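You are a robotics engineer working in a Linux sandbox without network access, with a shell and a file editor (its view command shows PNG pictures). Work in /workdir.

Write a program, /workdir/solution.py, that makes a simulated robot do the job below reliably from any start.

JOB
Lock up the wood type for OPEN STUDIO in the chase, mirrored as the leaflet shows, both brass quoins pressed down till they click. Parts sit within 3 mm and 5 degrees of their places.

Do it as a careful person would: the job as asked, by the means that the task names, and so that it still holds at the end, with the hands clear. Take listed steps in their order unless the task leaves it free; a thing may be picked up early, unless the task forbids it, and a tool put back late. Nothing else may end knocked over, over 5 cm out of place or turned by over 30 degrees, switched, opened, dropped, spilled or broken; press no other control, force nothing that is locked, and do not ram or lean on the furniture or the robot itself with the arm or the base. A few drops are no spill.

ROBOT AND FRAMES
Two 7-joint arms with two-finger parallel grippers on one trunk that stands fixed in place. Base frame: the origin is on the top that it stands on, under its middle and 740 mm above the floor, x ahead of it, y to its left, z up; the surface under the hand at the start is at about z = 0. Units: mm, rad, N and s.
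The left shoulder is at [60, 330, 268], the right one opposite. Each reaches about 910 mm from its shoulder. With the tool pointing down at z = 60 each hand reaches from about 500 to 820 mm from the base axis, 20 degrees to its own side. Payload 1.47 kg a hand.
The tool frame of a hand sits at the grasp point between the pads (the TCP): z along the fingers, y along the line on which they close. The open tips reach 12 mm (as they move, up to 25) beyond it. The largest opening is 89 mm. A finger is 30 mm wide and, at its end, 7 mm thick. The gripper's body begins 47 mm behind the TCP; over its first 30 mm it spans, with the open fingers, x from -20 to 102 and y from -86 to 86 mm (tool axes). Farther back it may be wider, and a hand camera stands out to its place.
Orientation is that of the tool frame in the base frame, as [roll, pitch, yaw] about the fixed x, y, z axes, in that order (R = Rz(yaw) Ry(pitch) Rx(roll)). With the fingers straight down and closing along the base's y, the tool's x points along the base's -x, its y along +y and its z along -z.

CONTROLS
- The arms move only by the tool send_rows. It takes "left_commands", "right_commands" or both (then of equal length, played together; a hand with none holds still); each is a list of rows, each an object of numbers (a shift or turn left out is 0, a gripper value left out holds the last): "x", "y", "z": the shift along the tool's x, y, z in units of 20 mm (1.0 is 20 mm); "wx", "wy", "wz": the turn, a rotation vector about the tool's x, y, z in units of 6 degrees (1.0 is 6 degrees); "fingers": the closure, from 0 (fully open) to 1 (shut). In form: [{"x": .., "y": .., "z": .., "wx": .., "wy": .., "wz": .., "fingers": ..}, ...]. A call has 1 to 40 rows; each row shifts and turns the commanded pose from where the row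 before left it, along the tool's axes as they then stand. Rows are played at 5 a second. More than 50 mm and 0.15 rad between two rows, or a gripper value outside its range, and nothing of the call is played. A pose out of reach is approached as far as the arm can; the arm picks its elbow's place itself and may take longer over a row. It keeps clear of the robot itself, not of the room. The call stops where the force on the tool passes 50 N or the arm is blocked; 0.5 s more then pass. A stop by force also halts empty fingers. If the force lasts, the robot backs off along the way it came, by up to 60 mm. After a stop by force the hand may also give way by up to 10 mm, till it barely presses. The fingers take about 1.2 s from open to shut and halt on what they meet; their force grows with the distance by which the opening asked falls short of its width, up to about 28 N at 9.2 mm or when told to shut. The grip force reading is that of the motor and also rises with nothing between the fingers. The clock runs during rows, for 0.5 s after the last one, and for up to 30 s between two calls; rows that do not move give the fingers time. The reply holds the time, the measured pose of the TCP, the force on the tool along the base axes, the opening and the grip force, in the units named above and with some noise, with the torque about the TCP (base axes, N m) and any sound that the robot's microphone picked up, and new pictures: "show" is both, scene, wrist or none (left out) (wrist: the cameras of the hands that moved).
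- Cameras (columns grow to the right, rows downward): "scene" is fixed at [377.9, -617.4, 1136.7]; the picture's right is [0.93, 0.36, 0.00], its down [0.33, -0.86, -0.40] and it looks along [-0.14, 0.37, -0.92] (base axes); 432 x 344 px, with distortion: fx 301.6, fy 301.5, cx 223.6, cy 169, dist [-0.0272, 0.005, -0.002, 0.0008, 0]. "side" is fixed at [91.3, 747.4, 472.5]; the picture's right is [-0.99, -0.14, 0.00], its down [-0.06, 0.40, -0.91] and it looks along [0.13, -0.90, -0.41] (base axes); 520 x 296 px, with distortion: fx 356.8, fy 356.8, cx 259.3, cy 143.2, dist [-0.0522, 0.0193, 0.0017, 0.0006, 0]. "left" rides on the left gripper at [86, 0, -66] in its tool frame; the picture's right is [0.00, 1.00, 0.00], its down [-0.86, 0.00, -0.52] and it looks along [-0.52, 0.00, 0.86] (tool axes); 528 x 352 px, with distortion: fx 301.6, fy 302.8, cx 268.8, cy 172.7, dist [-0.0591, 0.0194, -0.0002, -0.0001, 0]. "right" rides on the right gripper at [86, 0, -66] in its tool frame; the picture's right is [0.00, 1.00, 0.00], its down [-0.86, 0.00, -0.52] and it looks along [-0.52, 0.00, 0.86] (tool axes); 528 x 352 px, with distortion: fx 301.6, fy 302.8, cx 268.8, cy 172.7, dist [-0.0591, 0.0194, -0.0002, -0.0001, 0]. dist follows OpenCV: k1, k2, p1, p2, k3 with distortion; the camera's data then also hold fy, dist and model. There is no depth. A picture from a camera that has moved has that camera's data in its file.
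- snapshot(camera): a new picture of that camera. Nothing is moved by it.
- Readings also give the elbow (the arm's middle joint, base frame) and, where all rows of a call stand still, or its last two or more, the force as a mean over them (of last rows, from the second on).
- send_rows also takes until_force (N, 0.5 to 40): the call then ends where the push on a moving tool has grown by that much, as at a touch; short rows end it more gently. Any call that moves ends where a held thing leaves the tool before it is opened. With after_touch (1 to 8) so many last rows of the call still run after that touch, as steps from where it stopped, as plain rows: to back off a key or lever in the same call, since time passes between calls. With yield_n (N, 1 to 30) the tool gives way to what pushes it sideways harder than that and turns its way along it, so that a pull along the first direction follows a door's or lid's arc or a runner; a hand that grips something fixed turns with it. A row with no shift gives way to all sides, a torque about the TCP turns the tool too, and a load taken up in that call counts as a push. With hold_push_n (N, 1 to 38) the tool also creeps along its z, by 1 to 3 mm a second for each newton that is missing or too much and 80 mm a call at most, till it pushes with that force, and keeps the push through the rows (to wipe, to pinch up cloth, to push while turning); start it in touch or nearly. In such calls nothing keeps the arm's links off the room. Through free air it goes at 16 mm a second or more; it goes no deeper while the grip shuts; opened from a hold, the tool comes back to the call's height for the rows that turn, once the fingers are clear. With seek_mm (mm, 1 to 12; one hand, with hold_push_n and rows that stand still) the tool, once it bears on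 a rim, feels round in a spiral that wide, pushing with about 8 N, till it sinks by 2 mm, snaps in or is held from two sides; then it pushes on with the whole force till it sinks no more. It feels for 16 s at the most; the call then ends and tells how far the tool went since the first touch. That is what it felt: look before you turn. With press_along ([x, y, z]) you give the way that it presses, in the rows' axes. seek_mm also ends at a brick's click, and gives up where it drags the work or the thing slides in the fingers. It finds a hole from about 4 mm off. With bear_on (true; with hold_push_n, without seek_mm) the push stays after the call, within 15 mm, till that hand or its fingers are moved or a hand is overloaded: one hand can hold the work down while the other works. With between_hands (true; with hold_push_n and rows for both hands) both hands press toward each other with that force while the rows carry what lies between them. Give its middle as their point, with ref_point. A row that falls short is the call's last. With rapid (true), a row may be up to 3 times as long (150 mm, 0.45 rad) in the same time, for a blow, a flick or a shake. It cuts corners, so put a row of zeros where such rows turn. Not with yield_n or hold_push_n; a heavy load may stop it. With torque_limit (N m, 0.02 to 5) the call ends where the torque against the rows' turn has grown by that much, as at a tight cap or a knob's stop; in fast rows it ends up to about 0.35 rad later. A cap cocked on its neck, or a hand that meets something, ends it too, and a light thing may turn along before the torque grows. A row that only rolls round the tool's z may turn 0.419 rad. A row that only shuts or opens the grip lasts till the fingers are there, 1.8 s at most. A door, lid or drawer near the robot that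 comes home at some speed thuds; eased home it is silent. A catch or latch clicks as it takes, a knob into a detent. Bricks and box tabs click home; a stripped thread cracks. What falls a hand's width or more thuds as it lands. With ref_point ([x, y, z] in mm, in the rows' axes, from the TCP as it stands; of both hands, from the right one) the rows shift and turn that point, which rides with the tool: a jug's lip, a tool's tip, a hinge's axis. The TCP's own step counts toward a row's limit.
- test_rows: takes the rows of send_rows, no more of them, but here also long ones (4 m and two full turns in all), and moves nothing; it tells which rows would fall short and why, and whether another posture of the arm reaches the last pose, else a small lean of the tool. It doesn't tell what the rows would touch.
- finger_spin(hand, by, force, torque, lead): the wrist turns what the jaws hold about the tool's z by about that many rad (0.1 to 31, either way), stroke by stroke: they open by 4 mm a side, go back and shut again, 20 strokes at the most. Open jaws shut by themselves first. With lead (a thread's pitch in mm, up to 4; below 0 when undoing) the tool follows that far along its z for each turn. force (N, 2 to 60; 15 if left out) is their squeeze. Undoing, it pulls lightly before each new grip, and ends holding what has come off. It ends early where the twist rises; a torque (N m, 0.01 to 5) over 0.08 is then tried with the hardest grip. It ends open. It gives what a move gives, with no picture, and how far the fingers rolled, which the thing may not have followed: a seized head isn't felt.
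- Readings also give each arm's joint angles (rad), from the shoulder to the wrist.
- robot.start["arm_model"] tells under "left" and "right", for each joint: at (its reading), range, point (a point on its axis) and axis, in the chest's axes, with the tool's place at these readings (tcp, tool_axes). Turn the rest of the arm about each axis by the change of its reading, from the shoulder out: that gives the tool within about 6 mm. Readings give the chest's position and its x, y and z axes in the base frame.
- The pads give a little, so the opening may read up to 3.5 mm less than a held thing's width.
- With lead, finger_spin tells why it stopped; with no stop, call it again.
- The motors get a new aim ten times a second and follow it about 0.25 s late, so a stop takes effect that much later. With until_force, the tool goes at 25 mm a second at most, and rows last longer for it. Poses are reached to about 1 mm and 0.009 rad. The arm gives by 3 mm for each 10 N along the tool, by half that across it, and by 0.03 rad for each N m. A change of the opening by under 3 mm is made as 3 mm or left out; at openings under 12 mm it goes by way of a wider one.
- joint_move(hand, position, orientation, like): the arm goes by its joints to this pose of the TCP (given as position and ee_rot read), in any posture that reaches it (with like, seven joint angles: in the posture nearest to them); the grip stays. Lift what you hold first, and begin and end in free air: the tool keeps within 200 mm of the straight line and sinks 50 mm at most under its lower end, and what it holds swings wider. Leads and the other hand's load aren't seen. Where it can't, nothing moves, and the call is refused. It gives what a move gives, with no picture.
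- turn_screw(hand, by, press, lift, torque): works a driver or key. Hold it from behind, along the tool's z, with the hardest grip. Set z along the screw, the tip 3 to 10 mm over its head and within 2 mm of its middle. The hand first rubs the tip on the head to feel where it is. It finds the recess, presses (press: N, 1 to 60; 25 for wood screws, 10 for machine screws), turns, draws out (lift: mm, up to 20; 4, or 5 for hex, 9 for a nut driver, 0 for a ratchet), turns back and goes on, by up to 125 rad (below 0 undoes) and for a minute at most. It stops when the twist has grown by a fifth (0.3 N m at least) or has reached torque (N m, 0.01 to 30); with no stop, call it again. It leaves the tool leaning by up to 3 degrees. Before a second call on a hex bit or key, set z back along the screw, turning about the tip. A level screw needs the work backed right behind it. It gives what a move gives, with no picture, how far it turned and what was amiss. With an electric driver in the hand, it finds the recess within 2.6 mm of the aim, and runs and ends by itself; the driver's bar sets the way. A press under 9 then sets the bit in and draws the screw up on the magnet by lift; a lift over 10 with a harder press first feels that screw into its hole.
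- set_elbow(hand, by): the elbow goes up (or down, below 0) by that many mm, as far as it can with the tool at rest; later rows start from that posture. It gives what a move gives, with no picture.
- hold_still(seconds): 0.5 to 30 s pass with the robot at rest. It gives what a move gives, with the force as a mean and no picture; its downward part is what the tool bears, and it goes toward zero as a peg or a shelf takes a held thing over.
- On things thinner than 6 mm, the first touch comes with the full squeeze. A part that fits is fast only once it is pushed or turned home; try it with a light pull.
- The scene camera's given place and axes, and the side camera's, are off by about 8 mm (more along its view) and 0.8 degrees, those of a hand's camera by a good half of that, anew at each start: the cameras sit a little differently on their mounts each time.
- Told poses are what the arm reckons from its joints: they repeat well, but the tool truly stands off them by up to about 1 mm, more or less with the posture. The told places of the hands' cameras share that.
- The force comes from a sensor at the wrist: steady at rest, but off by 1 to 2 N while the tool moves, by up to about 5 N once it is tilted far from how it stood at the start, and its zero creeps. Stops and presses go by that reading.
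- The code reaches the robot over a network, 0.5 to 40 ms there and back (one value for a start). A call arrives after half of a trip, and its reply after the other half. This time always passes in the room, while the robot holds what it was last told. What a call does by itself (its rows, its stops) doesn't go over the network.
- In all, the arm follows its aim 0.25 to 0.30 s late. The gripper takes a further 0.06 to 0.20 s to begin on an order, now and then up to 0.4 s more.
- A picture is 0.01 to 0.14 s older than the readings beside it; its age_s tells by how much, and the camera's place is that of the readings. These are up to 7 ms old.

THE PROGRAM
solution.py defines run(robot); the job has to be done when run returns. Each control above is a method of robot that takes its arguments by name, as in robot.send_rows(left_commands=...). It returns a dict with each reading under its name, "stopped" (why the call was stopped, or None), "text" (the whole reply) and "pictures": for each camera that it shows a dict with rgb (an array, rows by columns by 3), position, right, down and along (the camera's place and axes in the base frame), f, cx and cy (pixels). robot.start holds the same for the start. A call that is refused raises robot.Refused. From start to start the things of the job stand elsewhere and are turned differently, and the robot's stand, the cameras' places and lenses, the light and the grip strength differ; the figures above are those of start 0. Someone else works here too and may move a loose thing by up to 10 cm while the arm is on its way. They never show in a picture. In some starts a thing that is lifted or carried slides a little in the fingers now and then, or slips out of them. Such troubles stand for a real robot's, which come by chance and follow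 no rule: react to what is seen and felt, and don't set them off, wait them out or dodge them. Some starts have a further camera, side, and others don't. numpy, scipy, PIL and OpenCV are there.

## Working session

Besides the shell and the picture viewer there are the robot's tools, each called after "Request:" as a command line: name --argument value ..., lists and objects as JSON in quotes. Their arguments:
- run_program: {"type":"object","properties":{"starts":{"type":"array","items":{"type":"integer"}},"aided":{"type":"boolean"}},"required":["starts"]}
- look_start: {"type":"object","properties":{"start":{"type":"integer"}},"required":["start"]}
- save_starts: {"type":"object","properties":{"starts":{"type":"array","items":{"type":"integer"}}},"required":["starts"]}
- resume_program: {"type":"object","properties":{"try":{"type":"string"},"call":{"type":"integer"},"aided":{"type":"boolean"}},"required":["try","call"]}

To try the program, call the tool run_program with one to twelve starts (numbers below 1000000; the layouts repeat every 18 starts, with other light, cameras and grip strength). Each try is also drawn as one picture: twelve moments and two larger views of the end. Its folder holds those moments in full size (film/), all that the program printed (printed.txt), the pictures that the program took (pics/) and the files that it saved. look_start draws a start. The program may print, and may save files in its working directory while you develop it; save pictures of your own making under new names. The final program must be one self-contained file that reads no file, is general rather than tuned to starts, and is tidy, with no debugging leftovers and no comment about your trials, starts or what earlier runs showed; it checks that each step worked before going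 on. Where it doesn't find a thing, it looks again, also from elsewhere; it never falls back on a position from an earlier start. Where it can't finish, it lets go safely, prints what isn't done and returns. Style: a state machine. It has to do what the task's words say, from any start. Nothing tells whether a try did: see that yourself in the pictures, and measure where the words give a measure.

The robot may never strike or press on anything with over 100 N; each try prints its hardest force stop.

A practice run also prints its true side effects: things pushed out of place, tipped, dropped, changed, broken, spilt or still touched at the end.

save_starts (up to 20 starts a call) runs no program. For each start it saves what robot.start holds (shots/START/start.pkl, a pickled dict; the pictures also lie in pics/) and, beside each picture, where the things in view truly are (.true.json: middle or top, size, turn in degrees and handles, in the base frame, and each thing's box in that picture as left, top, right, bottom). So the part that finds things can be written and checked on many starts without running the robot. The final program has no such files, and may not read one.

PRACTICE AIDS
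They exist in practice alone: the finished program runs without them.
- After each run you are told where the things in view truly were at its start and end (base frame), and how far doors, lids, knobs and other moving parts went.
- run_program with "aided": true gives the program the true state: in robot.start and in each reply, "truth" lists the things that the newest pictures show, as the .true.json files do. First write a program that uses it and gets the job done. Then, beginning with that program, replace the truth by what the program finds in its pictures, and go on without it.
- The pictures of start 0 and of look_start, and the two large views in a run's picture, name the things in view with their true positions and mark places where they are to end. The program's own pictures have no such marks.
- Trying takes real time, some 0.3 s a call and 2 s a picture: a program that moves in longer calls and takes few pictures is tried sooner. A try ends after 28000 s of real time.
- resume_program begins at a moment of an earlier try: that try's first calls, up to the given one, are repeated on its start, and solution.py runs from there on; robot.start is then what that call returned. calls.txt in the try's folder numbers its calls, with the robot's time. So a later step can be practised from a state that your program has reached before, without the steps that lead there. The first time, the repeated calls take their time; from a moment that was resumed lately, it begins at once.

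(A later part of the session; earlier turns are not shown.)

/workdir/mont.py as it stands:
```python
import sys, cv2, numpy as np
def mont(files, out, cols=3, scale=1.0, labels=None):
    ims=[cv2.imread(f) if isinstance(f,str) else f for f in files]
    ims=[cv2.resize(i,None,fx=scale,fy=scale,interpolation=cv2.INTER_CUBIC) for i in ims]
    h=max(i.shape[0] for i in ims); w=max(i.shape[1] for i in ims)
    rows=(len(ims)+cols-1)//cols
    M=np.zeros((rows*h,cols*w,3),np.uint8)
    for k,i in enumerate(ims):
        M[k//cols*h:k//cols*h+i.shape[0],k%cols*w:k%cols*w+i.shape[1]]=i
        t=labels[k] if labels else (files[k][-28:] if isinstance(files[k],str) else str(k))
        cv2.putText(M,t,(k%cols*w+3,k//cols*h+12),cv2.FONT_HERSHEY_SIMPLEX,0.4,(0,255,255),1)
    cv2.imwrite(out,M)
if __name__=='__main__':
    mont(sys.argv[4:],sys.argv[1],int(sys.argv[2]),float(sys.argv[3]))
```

View /workdir/v/a.png

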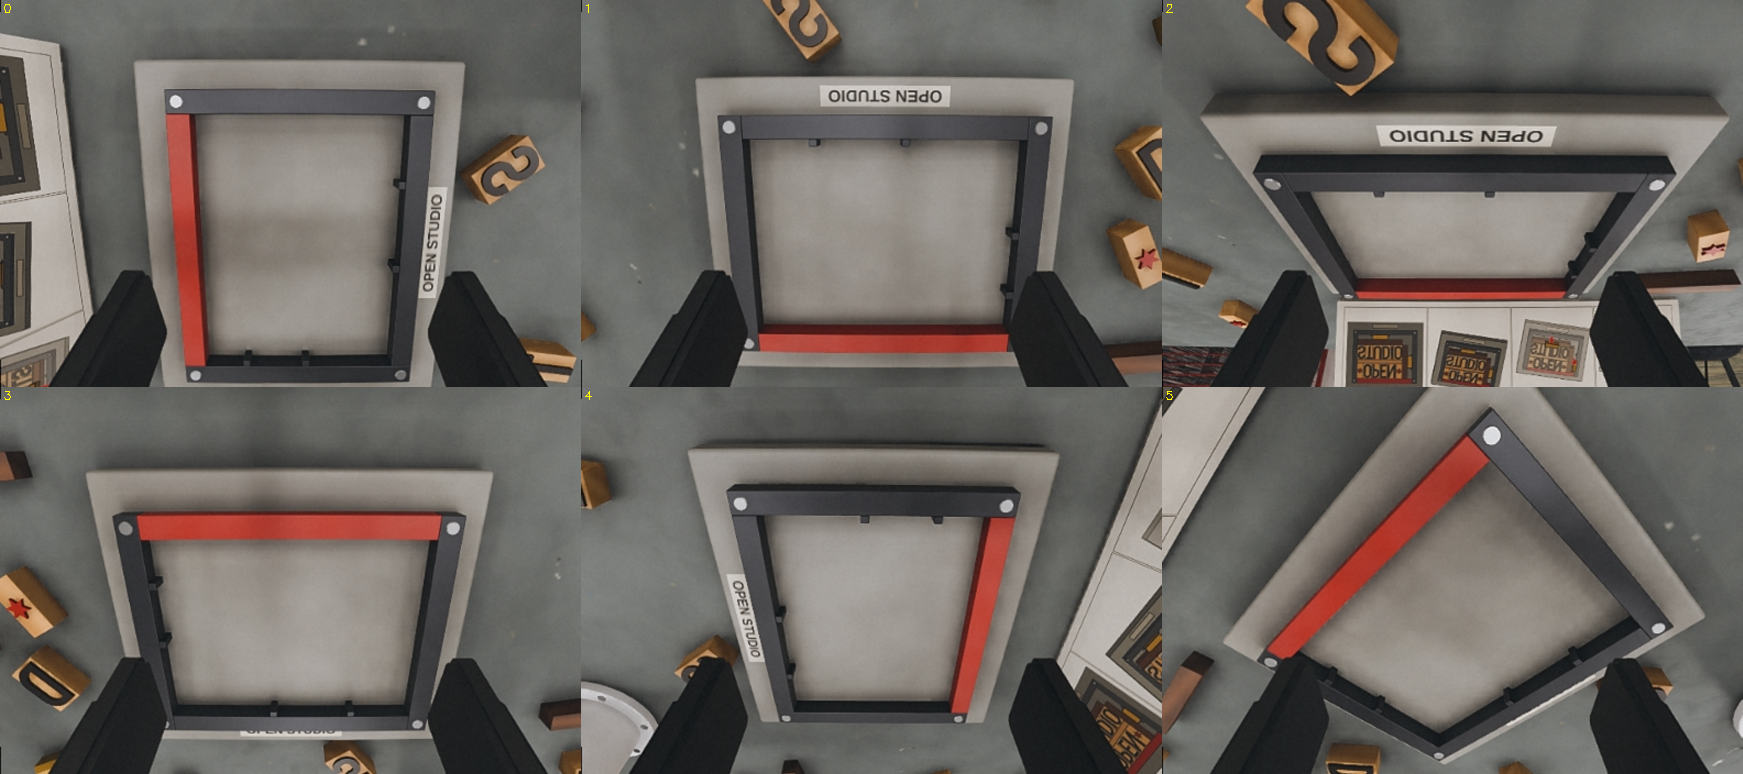

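```bash
cd /workdir; cat > src/a_geometry.py <<'E'
"""Lock up the wood type for OPEN STUDIO in the chase, as the leaflet shows it.

Lengths are in mm and angles in degrees unless a name says otherwise. A pose is a 4 x 4 matrix.
"""
import itertools
from dataclasses import dataclass, field

import cv2
import numpy as np
from scipy.optimize import least_squares
from scipy.spatial import ConvexHull
from scipy.spatial.transform import Rotation

# ------------------------------------------------------------------------------------ geometry

X, Y, Z = np.eye(3)


def unit(v):
    return v / np.maximum(np.linalg.norm(v, axis=-1, keepdims=True), 1e-9)


def wrap(angle):
    return (angle + 180.0) % 360.0 - 180.0


def frame(rotation=np.eye(3), position=(0, 0, 0)):
    pose = np.eye(4)
    pose[:3, :3], pose[:3, 3] = rotation, position
    return pose


def shift(x=0.0, y=0.0, z=0.0):
    return frame(position=(x, y, z))


def turn(axis, angle):
    return frame(cv2.Rodrigues(np.radians(angle) * np.asarray(axis, float))[0])


def twist(step):
    """The pose of a shift and a rotation vector (rad)."""
    return frame(cv2.Rodrigues(np.array(step[3:], float))[0], step[:3])


def inverse(pose):
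    return frame(pose[:3, :3].T, -pose[:3, :3].T @ pose[:3, 3])


def apply(pose, points):
    return np.asarray(points, float) @ pose[:3, :3].T + pose[:3, 3]


def moved(pose, offset):
    return frame(pose[:3, :3], pose[:3, 3] + offset)


def rotation_between(a, b):
    """The rotation vector (rad, in the axes of pose a) that turns a into b."""
    return Rotation.from_matrix(a[:3, :3].T @ b[:3, :3]).as_rotvec()


def angle_between(a, b):
    return np.degrees(np.arccos(np.clip((np.sum(a[:3, :3] * b[:3, :3]) - 1) / 2, -1, 1)))


def distance(a, b):
    return np.linalg.norm(a[:3, 3] - b[:3, 3])


def blend(a, b, share):
    return moved(a @ twist(np.r_[0, 0, 0, share * rotation_between(a, b)]), share * (b[:3, 3] - a[:3, 3]))


def heading(vector):
    return np.degrees(np.arctan2(vector[..., 1], vector[..., 0]))


def direction(angle):
    return np.array([np.cos(np.radians(angle)), np.sin(np.radians(angle)), 0.0])


@dataclass
class Box:
    pose: np.ndarray
    half: np.ndarray

    @staticmethod
    def between(low, high, pose=np.eye(4)):
        low, high = np.array(low, float), np.array(high, float)
        return Box(pose @ shift(*(low + high) / 2), np.abs(high - low) / 2)

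    def placed(self, pose):
        return Box(pose @ self.pose, self.half)

    def corners(self):
        return apply(self.pose, np.array(list(itertools.product((-1, 1), repeat=3))) * self.half)

    def surface(self, spacing):
        ticks = [np.linspace(-h, h, int(np.ceil(2 * h / spacing)) + 1) for h in self.half]
        grid = np.stack(np.meshgrid(*ticks), -1).reshape(-1, 3)
        return apply(self.pose, grid[(np.abs(grid) > self.half - 1e-6).any(1)])

    def gap(self, points):
        """The signed distance of each point from the box."""
        over = np.abs((points - self.pose[:3, 3]) @ self.pose[:3, :3]) - self.half
        return np.linalg.norm(np.maximum(over, 0), axis=-1) + np.minimum(over.max(-1), 0)

    def hides(self, points, eye):
        """Whether the box stands between the eye and each point."""
        start = (points - self.pose[:3, 3]) @ self.pose[:3, :3]
        way = (eye - points) @ self.pose[:3, :3] + 1e-9
        a, b = (-self.half - start) / way, (self.half - start) / way
        return np.maximum(np.minimum(a, b).max(-1), 0.003) < np.minimum(np.maximum(a, b).min(-1), 1)

E
cat > t2.py <<'E'
exec(open('src/a_geometry.py').read())
import pickle
from mont import *
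np.set_printoptions(precision=2,suppress=True,linewidth=170)
P=pickle.load(open('runs/006_start0/e4.pkl','rb'))
def cam(p): return frame(np.array([p['right'],p['down'],p['along']]).T,p['position'])
for k,p in P.items():
    T=frame(p['tcp'][1],p['tcp'][0]); M=inverse(T)@cam(p); print(k,M[:3,3],np.degrees(Rotation.from_matrix(M[:3,:3]).as_euler('xyz')),p['age_s'])
for s in range(18):
    d=pickle.load(open(f'shots/{s}/start.pkl','rb'))
    for h in ('left','right'):
        p=d['pictures'][h];T=frame(Rotation.from_euler('xyz',d[h+'_ee_rot']).as_matrix(),d[h+'_position']);M=inverse(T)@cam(p)
        print(s,h,M[:3,3],np.degrees(Rotation.from_matrix(M[:3,:3]).as_euler('xyz')),p['f'],p['fy'],p['cx'],p['cy'],p['dist'],p['rgb'].shape,d[h+'_joint angles'])
E
python3 t2.py
```

```text
chase0 [ 86.33   0.44 -66.17] [-31.12   0.08  90.01] 0.079
chase1 [ 87.1    0.17 -66.53] [-31.15  -0.03  90.06] 0.067
chase2 [ 86.65   0.11 -66.98] [-31.08  -0.06  89.99] 0.075
chase3 [ 85.88  -0.13 -66.69] [-31.08  -0.04  90.02] 0.084
chase4 [ 86.51  -0.64 -66.5 ] [-31.21  -0.03  90.  ] 0.062
chase5 [ 86.01   0.22 -66.53] [-31.08   0.07  90.02] 0.089
0 left [ 86.8    0.25 -66.4 ] [-31.12  -0.02  90.05] 301.6 302.8 268.8 172.7 [-0.06  0.02 -0.   -0.    0.  ] (352, 528, 3) [0.77, 0.08, 0.096, 1.7, -0.007, 1.36, -2.274]
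0 right [ 86.83  -1.38 -66.53] [-31.17  -0.05  90.03] 301.6 302.8 268.8 172.7 [-0.06  0.02 -0.   -0.    0.  ] (352, 528, 3) [-1.536, -0.265, -0.014, 2.133, -0.005, 1.272, 1.595]
1 left [ 86.1   -0.11 -66.2 ] [-31.23  -0.07  90.04] 301.6 302.8 268.8 172.7 [-0.06  0.02 -0.   -0.    0.  ] (352, 528, 3) [0.805, -0.201, -0.115, 2.087, -0.024, 1.253, -2.442]
1 right [ 85.8    1.12 -66.7 ] [-31.22  -0.08  89.96] 301.6 302.8 268.8 172.7 [-0.06  0.02 -0.   -0.    0.  ] (352, 528, 3) [-1.03, -0.511, 0.679, 2.234, 0.323, 1.333, 2.646]
2 left [ 86.1   -0.21 -66.6 ] [-31.16  -0.04  90.08] 301.6 302.8 268.8 172.7 [-0.06  0.02 -0.   -0.    0.  ] (352, 528, 3) [1.389, -1.045, -0.684, 2.194, -0.6, 1.826, -2.313]
2 right [ 85.3    0.89 -66.7 ] [-31.17  -0.06  90.06] 301.6 302.8 268.8 172.7 [-0.06  0.02 -0.   -0.    0.  ] (352, 528, 3) [0.449, -0.056, 0.094, 1.963, 0.005, 1.234, -2.599]
3 left [ 86.8    0.42 -66.6 ] [-31.15   0.05  90.01] 301.6 302.8 268.8 172.7 [-0.06  0.02 -0.   -0.    0.  ] (352, 528, 3) [0.766, 0.065, 0.087, 1.712, -0.005, 1.367, -2.288]
3 right [ 87.6   -0.21 -66.6 ] [-31.11  -0.01  90.  ] 301.6 302.8 268.8 172.7 [-0.06  0.02 -0.   -0.    0.  ] (352, 528, 3) [-0.99, -0.346, 0.354, 2.136, 0.12, 1.333, 2.457]
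4 left [ 86.73   0.07 -66.63] [-31.1   -0.01  90.06] 301.6 302.8 268.8 172.7 [-0.06  0.02 -0.   -0.    0.  ] (352, 528, 3) [0.646, -0.405, -0.274, 2.135, -0.108, 1.401, -2.73]
4 right [ 86.6   -1.67 -66.8 ] [-31.09  -0.01  90.  ] 301.6 302.8 268.8 172.7 [-0.06  0.02 -0.   -0.    0.  ] (352, 528, 3) [0.859, -0.297, -0.199, 2.047, -0.058, 1.386, -2.461]
5 left [ 86.8    0.09 -66.5 ] [-31.15  -0.08  90.1 ] 301.6 302.8 268.8 172.7 [-0.06  0.02 -0.   -0.    0.  ] (352, 528, 3) [0.969, -0.407, -0.719, 2.239, -0.281, 1.229, -2.752]
5 right [ 86.83  -0.83 -66.53] [-31.12  -0.03  90.17] 301.6 302.8 268.8 172.7 [-0.06  0.02 -0.   -0.    0.  ] (352, 528, 3) [0.398, 0.03, 0.087, 1.946, 0.0, 1.168, -2.655]
6 left [ 86.8   -0.01 -66.4 ] [-31.18   0.02  90.06] 301.6 302.8 268.8 172.7 [-0.06  0.02 -0.   -0.    0.  ] (352, 528, 3) [-0.768, -0.438, 0.243, 2.077, 0.103, 1.491, 2.585]
6 right [ 87.    -1.11 -66.2 ] [-31.15   0.06  89.94] 301.6 302.8 268.8 172.7 [-0.06  0.02 -0.   -0.    0.  ] (352, 528, 3) [0.651, 0.244, 0.112, 1.419, -0.026, 1.48, -2.379]
7 left [ 86.4  -0.2 -66.5] [-31.19   0.04  89.92] 301.6 302.8 268.8 172.7 [-0.06  0.02 -0.   -0.    0.  ] (352, 528, 3) [0.702, 0.288, 0.087, 1.602, -0.026, 1.251, -2.347]
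7 right [ 85.3    0.07 -66.1 ] [-31.16   0.02  89.88] 301.6 302.8 268.8 172.7 [-0.06  0.02 -0.   -0.    0.  ] (352, 528, 3) [-1.044, -0.52, 0.508, 2.238, 0.251, 1.375, 2.498]
8 left [ 85.8    0.03 -65.8 ] [-31.07   0.08  89.93] 301.6 302.8 268.8 172.7 [-0.06  0.02 -0.   -0.    0.  ] (352, 528, 3) [0.6, 0.199, 0.136, 1.492, -0.026, 1.452, -2.405]
8 right [ 85.9    1.54 -66.3 ] [-31.01   0.09  89.92] 301.6 302.8 268.8 172.7 [-0.06  0.02 -0.   -0.    0.  ] (352, 528, 3) [-1.19, -0.412, 0.613, 2.128, 0.237, 1.363, 2.475]
9 left [ 86.     0.12 -66.9 ] [-31.14   0.03  90.03] 301.6 302.8 268.8 172.7 [-0.06  0.02 -0.   -0.    0.  ] (352, 528, 3) [0.469, -0.106, 0.035, 2.056, 0.003, 1.192, -2.639]
9 right [ 87.07   1.14 -66.47] [-31.17   0.03  90.05] 301.6 302.8 268.8 172.7 [-0.06  0.02 -0.   -0.    0.  ] (352, 528, 3) [1.236, -0.831, -0.731, 2.307, -0.517, 1.522, -2.424]
10 left [ 87.     0.07 -66.4 ] [-31.13  -0.05  89.99] 301.6 302.8 268.8 172.7 [-0.06  0.02 -0.   -0.    0.  ] (352, 528, 3) [1.063, -0.387, -0.386, 2.079, -0.145, 1.426, -2.417]
10 right [ 86.9  -0.6 -66.6] [-31.14  -0.04  89.99] 301.6 302.8 268.8 172.7 [-0.06  0.02 -0.   -0.    0.  ] (352, 528, 3) [1.096, -0.56, -0.431, 2.131, -0.225, 1.531, -2.409]
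11 left [ 86.4   -0.41 -66.5 ] [-31.13   0.04  90.02] 301.6 302.8 268.8 172.7 [-0.06  0.02 -0.   -0.    0.  ] (352, 528, 3) [0.248, 0.178, 0.401, 1.468, -0.07, 1.511, -2.494]
11 right [ 85.7   -0.19 -66.7 ] [-31.11   0.1   90.04] 301.6 302.8 268.8 172.7 [-0.06  0.02 -0.   -0.    0.  ] (352, 528, 3) [-1.126, -0.283, 0.773, 2.063, 0.204, 1.29, 2.71]
12 left [ 86.67   0.32 -66.67] [-31.12   0.05  90.02] 301.6 302.8 268.8 172.7 [-0.06  0.02 -0.   -0.    0.  ] (352, 528, 3) [-1.415, -0.403, 0.972, 1.958, 0.337, 1.428, 2.602]
12 right [ 87.2   -1.19 -66.8 ] [-31.13   0.06  90.02] 301.6 302.8 268.8 172.7 [-0.06  0.02 -0.   -0.    0.  ] (352, 528, 3) [-0.002, 0.255, 0.574, 1.656, -0.143, 1.272, -2.539]
13 left [ 86.57  -0.37 -66.57] [-31.09  -0.08  89.98] 301.6 302.8 268.8 172.7 [-0.06  0.02 -0.   -0.    0.  ] (352, 528, 3) [-0.871, -0.475, 0.332, 2.265, 0.155, 1.332, 2.531]
13 right [ 85.8   -1.18 -66.5 ] [-31.12  -0.06  89.98] 301.6 302.8 268.8 172.7 [-0.06  0.02 -0.   -0.    0.  ] (352, 528, 3) [0.51, 0.168, 0.208, 1.681, -0.037, 1.297, -2.416]
14 left [ 86.7    0.56 -66.6 ] [-31.1   -0.05  90.11] 301.6 302.8 268.8 172.7 [-0.06  0.02 -0.   -0.    0.  ] (352, 528, 3) [-1.026, -0.297, 0.611, 2.229, 0.183, 1.164, 2.632]
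14 right [ 87.5    0.14 -66.8 ] [-31.16   0.03  90.08] 301.6 302.8 268.8 172.7 [-0.06  0.02 -0.   -0.    0.  ] (352, 528, 3) [0.478, 0.162, 0.234, 1.73, -0.04, 1.253, -2.419]
15 left [ 86.1    0.08 -66.5 ] [-31.14  -0.03  89.92] 301.6 302.8 268.8 172.7 [-0.06  0.02 -0.   -0.    0.  ] (352, 528, 3) [0.682, -0.262, -0.251, 2.166, -0.068, 1.23, -2.679]
15 right [ 86.5    0.56 -66.3 ] [-31.18  -0.05  90.  ] 301.6 302.8 268.8 172.7 [-0.06  0.02 -0.   -0.    0.  ] (352, 528, 3) [1.403, -0.536, -0.859, 2.204, -0.41, 1.326, -2.419]
16 left [ 86.5   -0.46 -66.6 ] [-31.15  -0.05  89.94] 301.6 302.8 268.8 172.7 [-0.06  0.02 -0.   -0.    0.  ] (352, 528, 3) [-0.759, -0.394, 0.141, 2.07, 0.054, 1.464, 2.508]
16 right [ 85.9   -0.87 -66.2 ] [-31.16  -0.03  89.98] 301.6 302.8 268.8 172.7 [-0.06  0.02 -0.   -0.    0.  ] (352, 528, 3) [0.834, 0.127, 0.061, 1.609, -0.009, 1.405, -2.246]
17 left [ 86.5    0.14 -66.5 ] [-31.11   0.02  89.84] 301.6 302.8 268.8 172.7 [-0.06  0.02 -0.   -0.    0.  ] (352, 528, 3) [1.068, -0.421, -0.4, 2.124, -0.161, 1.408, -2.416]
17 right [ 87.47  -0.21 -66.48] [-31.09  -0.04  89.93] 301.6 302.8 268.8 172.7 [-0.06  0.02 -0.   -0.    0.  ] (352, 528, 3) [1.332, -0.686, -0.791, 2.231, -0.471, 1.447, -2.412]
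```

```bash
cd /workdir; cat > src/b_models.py <<'E'
# ------------------------------------------------------------------------------------ what things look like

WOOD, INK, STAR, DARK, LIGHT = range(5)
# For each kind of edge: the mix of log colours that is greater inside it than outside.
POLARITY = np.array([[1, 0, -1], [-1, 0, 1], [1, -1, 0], [0, -1, 0], [0, 1, 0]], float)


@dataclass
class Edges:
    """Points along edges, with the normals of the two faces that meet there."""
    point: np.ndarray
    tangent: np.ndarray
    first: np.ndarray
    second: np.ndarray
    style: np.ndarray
    crease: np.ndarray

    @staticmethod
    def join(pieces):
        return Edges(*(np.concatenate(column) for column in zip(*(vars(e).values() for e in pieces))))

    @staticmethod
    def line(a, b, first, second, style, spacing, crease=False):
        a, b = np.array(a, float), np.array(b, float)
        count = max(1, int(round(np.linalg.norm(b - a) / spacing)))
        point = a + (b - a) * ((np.arange(count) + 0.5) / count)[:, None]
        return Edges(point, *(np.tile(v, (count, 1)) for v in (unit(b - a), first, second)),
                     np.full(count, style), np.full(count, crease))

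    @staticmethod
    def prism(ring, low, high, style, spacing, crease=False):
        """The edges of an upright prism; its matter lies to the left of the ring's way round."""
        ring = np.c_[ring, np.zeros(len(ring))]
        ahead = np.roll(ring, -1, 0)
        sides = np.cross(unit(ahead - ring), Z)
        pieces = []
        for a, b, side, before in zip(ring, ahead, sides, np.roll(sides, 1, 0)):
            pieces.append(Edges.line(a + high * Z, b + high * Z, Z, side, style, spacing, crease))
            pieces.append(Edges.line(a + low * Z, b + low * Z, side, -Z, style, spacing, crease))
            if crease:
                pieces.append(Edges.line(a + low * Z, a + high * Z, before, side, style, spacing, crease))
        return Edges.join(pieces)

    def placed(self, pose):
        rotation = pose[:3, :3].T
        return Edges(apply(pose, self.point), self.tangent @ rotation, self.first @ rotation,
                     self.second @ rotation, self.style, self.crease)

    def only(self, keep):
        return Edges(*(column[keep] for column in vars(self).values()))


def rectangle(x0, y0, x1, y1):
    return np.array([(x0, y0), (x1, y0), (x1, y1), (x0, y1)], float)


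def star_ring(outer, inner):
    return np.array([(inner if k % 2 else outer) * direction(90 + 30 * k)[:2] for k in range(12)])


# The chase's frame: x to the right and y toward the red head bar, as the leaflet draws it,
# with the origin on the stone, in the inner corner where the type is packed.
WIDTH, DEPTH, WALL, WALL_HEIGHT = 192.5, 147.0, 16.0, 14.0
STONE_HEIGHT, RIM = 20.0, (22.0, 26.0)
LUG = 5.0
LUGS = [Box.between((x - 2.5, -DEPTH, 0), (x + 2.5, LUG - DEPTH, WALL_HEIGHT)) for x in (-48, -110)]
LUGS += [Box.between((-WIDTH, y - 2.5, 0), (LUG - WIDTH, y + 2.5, WALL_HEIGHT)) for y in (-33, -79)]
WALLS = [Box.between((-WIDTH - WALL, 0, 0), (WALL, WALL, WALL_HEIGHT)),
         Box.between((-WIDTH - WALL, -DEPTH - WALL, 0), (WALL, -DEPTH, WALL_HEIGHT)),
         Box.between((0, -DEPTH, 0), (WALL, 0, WALL_HEIGHT)),
         Box.between((-WIDTH - WALL, -DEPTH, 0), (-WIDTH, 0, WALL_HEIGHT))]
STONE = Box.between((-WIDTH - WALL - RIM[0], -DEPTH - WALL - RIM[1], -STONE_HEIGHT), (WALL + RIM[0], WALL + RIM[1], 0))
CHASE_MIDDLE = np.array([-WIDTH / 2, -DEPTH / 2, 0])


def chase_edges():
    pieces = [Edges.prism(rectangle(-WIDTH - WALL, -DEPTH - WALL, WALL, WALL), 0, WALL_HEIGHT, DARK, 6),
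              Edges.prism(rectangle(-WIDTH, -DEPTH, 0, 0)[::-1], 0, WALL_HEIGHT, DARK, 6)]
    for x in (-WIDTH, 0):
        pieces.append(Edges.line((x, 2, WALL_HEIGHT), (x, WALL - 2, WALL_HEIGHT), Z, np.sign(x + 1) * 1e-3 * X - Z, STAR, 3))
    circle = np.array([4.2 * direction(a)[:2] for a in range(0, 360, 45)])
    for centre in rectangle(-WIDTH - WALL / 2, -DEPTH - WALL / 2, WALL / 2, WALL / 2):
        pieces.append(Edges.prism(circle + centre, WALL_HEIGHT, WALL_HEIGHT + 0.4, LIGHT, 6))
    edges = Edges.join(pieces)
    return edges.only(np.min([lug.gap(edges.point) for lug in LUGS], 0) > 4)


CHASE_EDGES = chase_edges()

E
cat > src/c_vision.py <<'E'
# ------------------------------------------------------------------------------------ pictures

class View:
    """A picture with its camera; `mount` corrects the camera's told pose."""

    def __init__(self, picture, mount=np.eye(4), screens=()):
        axes = np.array([picture['right'], picture['down'], picture['along']], float).T
        self.told = frame(Rotation.from_matrix(axes).as_matrix(), picture['position'])
        self.pose = self.told @ mount
        self.screens = list(screens)
        self.focal = np.array([picture['f'], picture.get('fy', picture['f'])], float)
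        self.centre = np.array([picture['cx'], picture['cy']], float)
        self.lens = np.array(picture.get('dist', np.zeros(5)), float)
        self.rgb = cv2.GaussianBlur(np.asarray(picture['rgb'], np.float32), (0, 0), 0.7)
        self.size = np.array(self.rgb.shape[1::-1])

    @property
    def eye(self):
        return self.pose[:3, 3]

    def project(self, points):
        local = (points - self.eye) @ self.pose[:3, :3]
        flat = np.clip(local[..., :2] / np.maximum(local[..., 2:], 1.0), -3, 3)
        x, y = flat[..., 0], flat[..., 1]
        k1, k2, p1, p2, k3 = self.lens
        r2 = np.minimum(x * x + y * y, 2.0)
        radial = 1 + r2 * (k1 + r2 * (k2 + r2 * k3))
        bent = np.stack([x * radial + 2 * p1 * x * y + p2 * (r2 + 2 * x * x),
                         y * radial + 2 * p2 * x * y + p1 * (r2 + 2 * y * y)], -1)
        return np.where(local[..., 2:] > 1.0, bent * self.focal + self.centre, -1e3)

    def rays(self, pixels):
        matrix = np.array([[self.focal[0], 0, self.centre[0]], [0, self.focal[1], self.centre[1]], [0, 0, 1]])
        flat = cv2.undistortPoints(np.array(pixels, float).reshape(-1, 1, 2), matrix, self.lens).reshape(-1, 2)
        return np.c_[flat, np.ones(len(flat))] @ self.pose[:3, :3].T

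    def at_height(self, pixels, height):
        rays = self.rays(pixels)
        return self.eye + rays * ((height - self.eye[2]) / np.minimum(rays[:, 2], -1e-3))[:, None]

    def inside(self, pixels, border=3):
        return ((pixels > border) & (pixels < self.size - 1 - border)).all(-1)

    def shows(self, points, screens=(), border=3):
        seen = self.inside(self.project(points), border)
        for screen in itertools.chain(self.screens, screens):
            seen &= ~screen.hides(points, self.eye)
        return seen

    def sample(self, pixels, image=None):
        pixels = pixels.astype(np.float32)
        return cv2.remap(self.rgb if image is None else image, pixels[..., 0], pixels[..., 1],
                         cv2.INTER_LINEAR, borderMode=cv2.BORDER_REPLICATE)

    def visible_edges(self, edges, screens=()):
        """The edges in sight, and which of them are outlines rather than creases."""
        toward = unit(self.eye - edges.point)
        first, second = (edges.first * toward).sum(1), (edges.second * toward).sum(1)
        outline = (first > 0) != (second > 0)
        keep = outline | (edges.crease & (np.minimum(first, second) > 0.12))
        keep[keep] = self.shows(edges.point[keep], screens)
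        return edges.only(keep), outline[keep]

    def find_edges(self, edges, outline, reach):
        """For each edge point: its pixel, outward normal, the offset to the best edge found, and its strength."""
        pixel = self.project(edges.point)
        along = unit(self.project(edges.point + 0.5 * edges.tangent) - pixel)
        normal = along[:, ::-1] * (1, -1)
        outward = self.project(edges.point + unit(edges.first + edges.second)) - pixel
        normal *= np.where((normal * outward).sum(1) < 0, -1, 1)[:, None]
        steps = np.arange(-np.ceil(2 * reach) - 2, np.ceil(2 * reach) + 2.1, 0.5)
        line = pixel[:, None] + steps[:, None] * normal[:, None]
        profile = sum(self.sample(line + k * along[:, None]) for k in (-0.8, 0, 0.8)) / 3
        change = profile[:, 4:-2] - profile[:, 2:-4]
        inner, outer = profile[:, :-6], profile[:, 6:]
        grey = change.mean(2, keepdims=True)
        slope = np.sqrt(grey[..., 0] ** 2 + 3 * ((change - grey) ** 2).sum(2))
        level = 25 + 0.5 * (inner + outer).mean(2)
        sense = (np.log((inner + 8) / (outer + 8)) * POLARITY[edges.style][:, None]).sum(2)
        gate = np.where(outline[:, None], np.clip(0.45 + 7 * sense, 0.1, 1), 0.8)
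        strength = gate * np.tanh(np.maximum(slope - 1.2, 0) / level / 0.09)
        offsets = steps[3:-3]
        peak = (slope >= np.roll(slope, 1, 1)) & (slope > np.roll(slope, -1, 1))
        peak[:, [0, -1]] = False
        best = np.argmax(peak * strength * np.exp(-0.5 * (offsets / reach) ** 2), 1)
        row = np.arange(len(best))
        before, at, after = (slope[row, best + k] for k in (-1, 0, 1))
        fine = np.clip(0.25 * (after - before) / np.maximum(2 * at - before - after, 1e-3), -0.3, 0.3)
        return pixel, normal, offsets[best] + fine, (peak * strength)[row, best]


FLAT = np.array([30, 30, 1e-3, 1e-5, 1e-5, 0.5])
FREE = np.array([30, 30, 30, 0.5, 0.5, 0.5])


def fit_pose(views, edges, pose, spread, reaches=(3, 2, 1.5, 1, 1), screens=(), axes=np.eye(4), sieve=None):
    """Moves a model onto the edges in the pictures.

    `spread` says how far it may shift and turn (rad) along the given axes. Returns the pose, the
    share of its edges that the pictures bear out, and how many edge points were in sight.
    """
    pivot = frame(axes[:3, :3], apply(pose, edges.point.mean(0)))
    start, total, support, count = inverse(pivot) @ pose, np.zeros(6), 0.0, 0
    for reach in reaches:
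        placed = edges.placed(pose)
        rows, offsets, strengths, weights = [], [], [], []
        for view in views:
            seen, outline = view.visible_edges(placed.only(sieve(pose, view.eye)) if sieve else placed, screens)
            if not len(outline):
                continue
            pixel, normal, offset, strength = view.find_edges(seen, outline, reach)
            pull = np.stack([((view.project(seen.point + 0.2 * axis) - pixel) * normal).sum(1) / 0.2
                             for axis in pivot[:3, :3].T], 1)
            lever = (seen.point - pivot[:3, 3]) @ pivot[:3, :3] - total[:3]
            rows.append(np.c_[pull, np.cross(lever, pull)])
            offsets.append(offset)
            strengths.append(strength)
            weights.append(np.where(outline, 1.0, 0.5))
        count = sum(map(len, offsets))
        if count < 8:
            return pose, 0.0, count
        rows, offsets, strengths, weights = map(np.concatenate, (rows, offsets, strengths, weights))
        step = np.zeros(6)
        for scale in (reach, 0.6 * reach, 0.4 * reach, 0.4 * reach):
            weight = weights * strengths / (1 + ((offsets - rows @ step) / scale) ** 2) / 0.8 ** 2
            step = np.linalg.solve(rows.T @ (rows * weight[:, None]) + np.diag(spread ** -2.0),
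                                   rows.T @ (weight * offsets) - total / spread ** 2)
        total += step
        pose = pivot @ twist(total) @ start
        support = np.average(strengths * np.exp(-0.5 * ((offsets - rows @ step) / 0.8) ** 2), weights=weights)
    return pose, support, count

E
cat > t3.py <<'E'
for f in ('a_geometry','b_models','c_vision'): exec(open(f'src/{f}.py').read())
import pickle
from mont import *
np.set_printoptions(precision=2,suppress=True,linewidth=170)
P=pickle.load(open('runs/006_start0/e4.pkl','rb'))
def fingers(T,w=88.8):
    return [Box.between((-18,s*(w/2-2),-60),(18,s*(w/2+16),14),T) for s in (1,-1)]
C0=shift(443.4,-266.9,20)@turn(Z,-90)
obs=[];ims=[]
for k,p in P.items():
    T=frame(p['tcp'][1],p['tcp'][0]); v=View(p,screens=fingers(T))
    C,s,n=fit_pose([v],CHASE_EDGES,C0,FREE,(8,6,4,3,2,1.5,1,1),screens=[b.placed(C0) for b in WALLS+LUGS])
    print(k,C[:3,3],np.degrees(rotation_between(C0,C)),s,n)
    e,o=v.visible_edges(CHASE_EDGES.placed(C),[b.placed(C) for b in WALLS+LUGS]);px,nm,off,st=v.find_edges(e,o,1.5)
    im=cv2.resize(p['rgb'][:,:,::-1],None,fx=2,fy=2,interpolation=cv2.INTER_CUBIC)
    for a,b,c,d in zip(px,nm,off,st): cv2.line(im,tuple(np.int32(a*2+.5)),tuple(np.int32((a+b*c*10)*2+.5)),(0,255*float(d),255*(1-float(d))),1)
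    ims.append(im)
    k=(st>.4)&(abs(off)<1.2)
    obs.append((v,T,e.placed(inverse(C)).only(k),nm[k],(px+nm*off[:,None])[k]))
mont([ims[i] for i in (0,2,3,5)],'v/a.png',2,.9)
def res(x,mode):
    M=twist(x[:6]);C=C0@twist([x[6],x[7],0,0,0,x[8]]);out=[]
    for i,(v,T,e,nm,px) in enumerate(obs):
        base=v.told if mode==0 else T@frame(Rotation.from_euler('xyz',[-31.13,0,90],degrees=True).as_matrix(),(86.5,0,-66.5))
        v.pose=shift(*x[14+3*i:17+3*i])@base@M
        q=(e.point-CHASE_MIDDLE)*(1+x[9]/WIDTH,1+x[10]/DEPTH,1+x[11]/14)+CHASE_MIDDLE
        side=np.where((abs(e.first[:,2])<.1)[:,None],e.first,e.second*(1,1,0))
        q=q+x[12]*side*(e.style==DARK)[:,None]+x[13]*side*(e.style==LIGHT)[:,None]
        out.append(((v.project(apply(C,q))-px)*nm).sum(1)/.5)
    out.append(x[14:]/.5); out.append([(x[9])/.3])
    return np.concatenate(out)
for mode in (0,1):
    r=least_squares(res,np.zeros(14+3*len(obs)),args=(mode,),loss='soft_l1',x_scale='jac');x=r.x
    print(mode,r.cost,r.fun.std()*.5,'mount',x[:3],np.degrees(x[3:6]),'chase',x[6:8],np.degrees(x[8]),'dims',x[9:14]);print(x[14:].reshape(-1,3))
E
python3 t3.py
```

```text
chase0 [ 442.39 -267.53   28.46] [ 0.27 -0.48 -0.23] 0.910436601243451 193
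chase1 [ 441.8  -267.24   27.5 ] [-0.52 -0.35 -0.25] 0.8305683159441071 211
chase2 [ 438.46 -267.32   25.28] [-0.41 -0.1  -0.3 ] 0.783858790092035 229
chase3 [ 443.35 -267.17   27.81] [ 0.28 -0.16 -0.25] 0.8200355604239111 219
chase4 [ 441.71 -265.18   26.26] [-0.06  0.23 -0.32] 0.890550482861767 249
chase5 [ 443.66 -269.15   28.69] [ 0.41 -0.67 -0.31] 0.7514663150333237 226
0 254.27903048316756 0.35672686075775206 mount [-0.24 -3.55  7.78] [-0.45  0.07 -0.07] chase [ 0.41 -1.22] -0.17982689852795805 dims [ 0.02 -0.03 -0.51 -0.07  0.1 ]
[[-0.19  0.26 -0.06]
 [ 0.4  -0.07 -0.22]
 [-0.78 -0.13 -0.17]
 [-0.18 -0.04 -0.06]
 [ 0.16  0.07 -0.33]
 [ 0.38 -0.06  0.52]]
1 248.89055893740493 0.3520632850881759 mount [-0.83 -3.45  7.73] [-0.44  0.16 -0.18] chase [ 0.19 -0.41] -0.032383712513216804 dims [ 0.02  0.02 -0.52 -0.07  0.1 ]
[[-0.45  0.22 -0.45]
 [ 0.44 -0.05 -0.  ]
 [-0.6  -0.08 -0.06]
 [ 0.03  0.23 -0.16]
 [ 0.08 -0.1  -0.03]
 [ 0.33 -0.2   0.29]]
```

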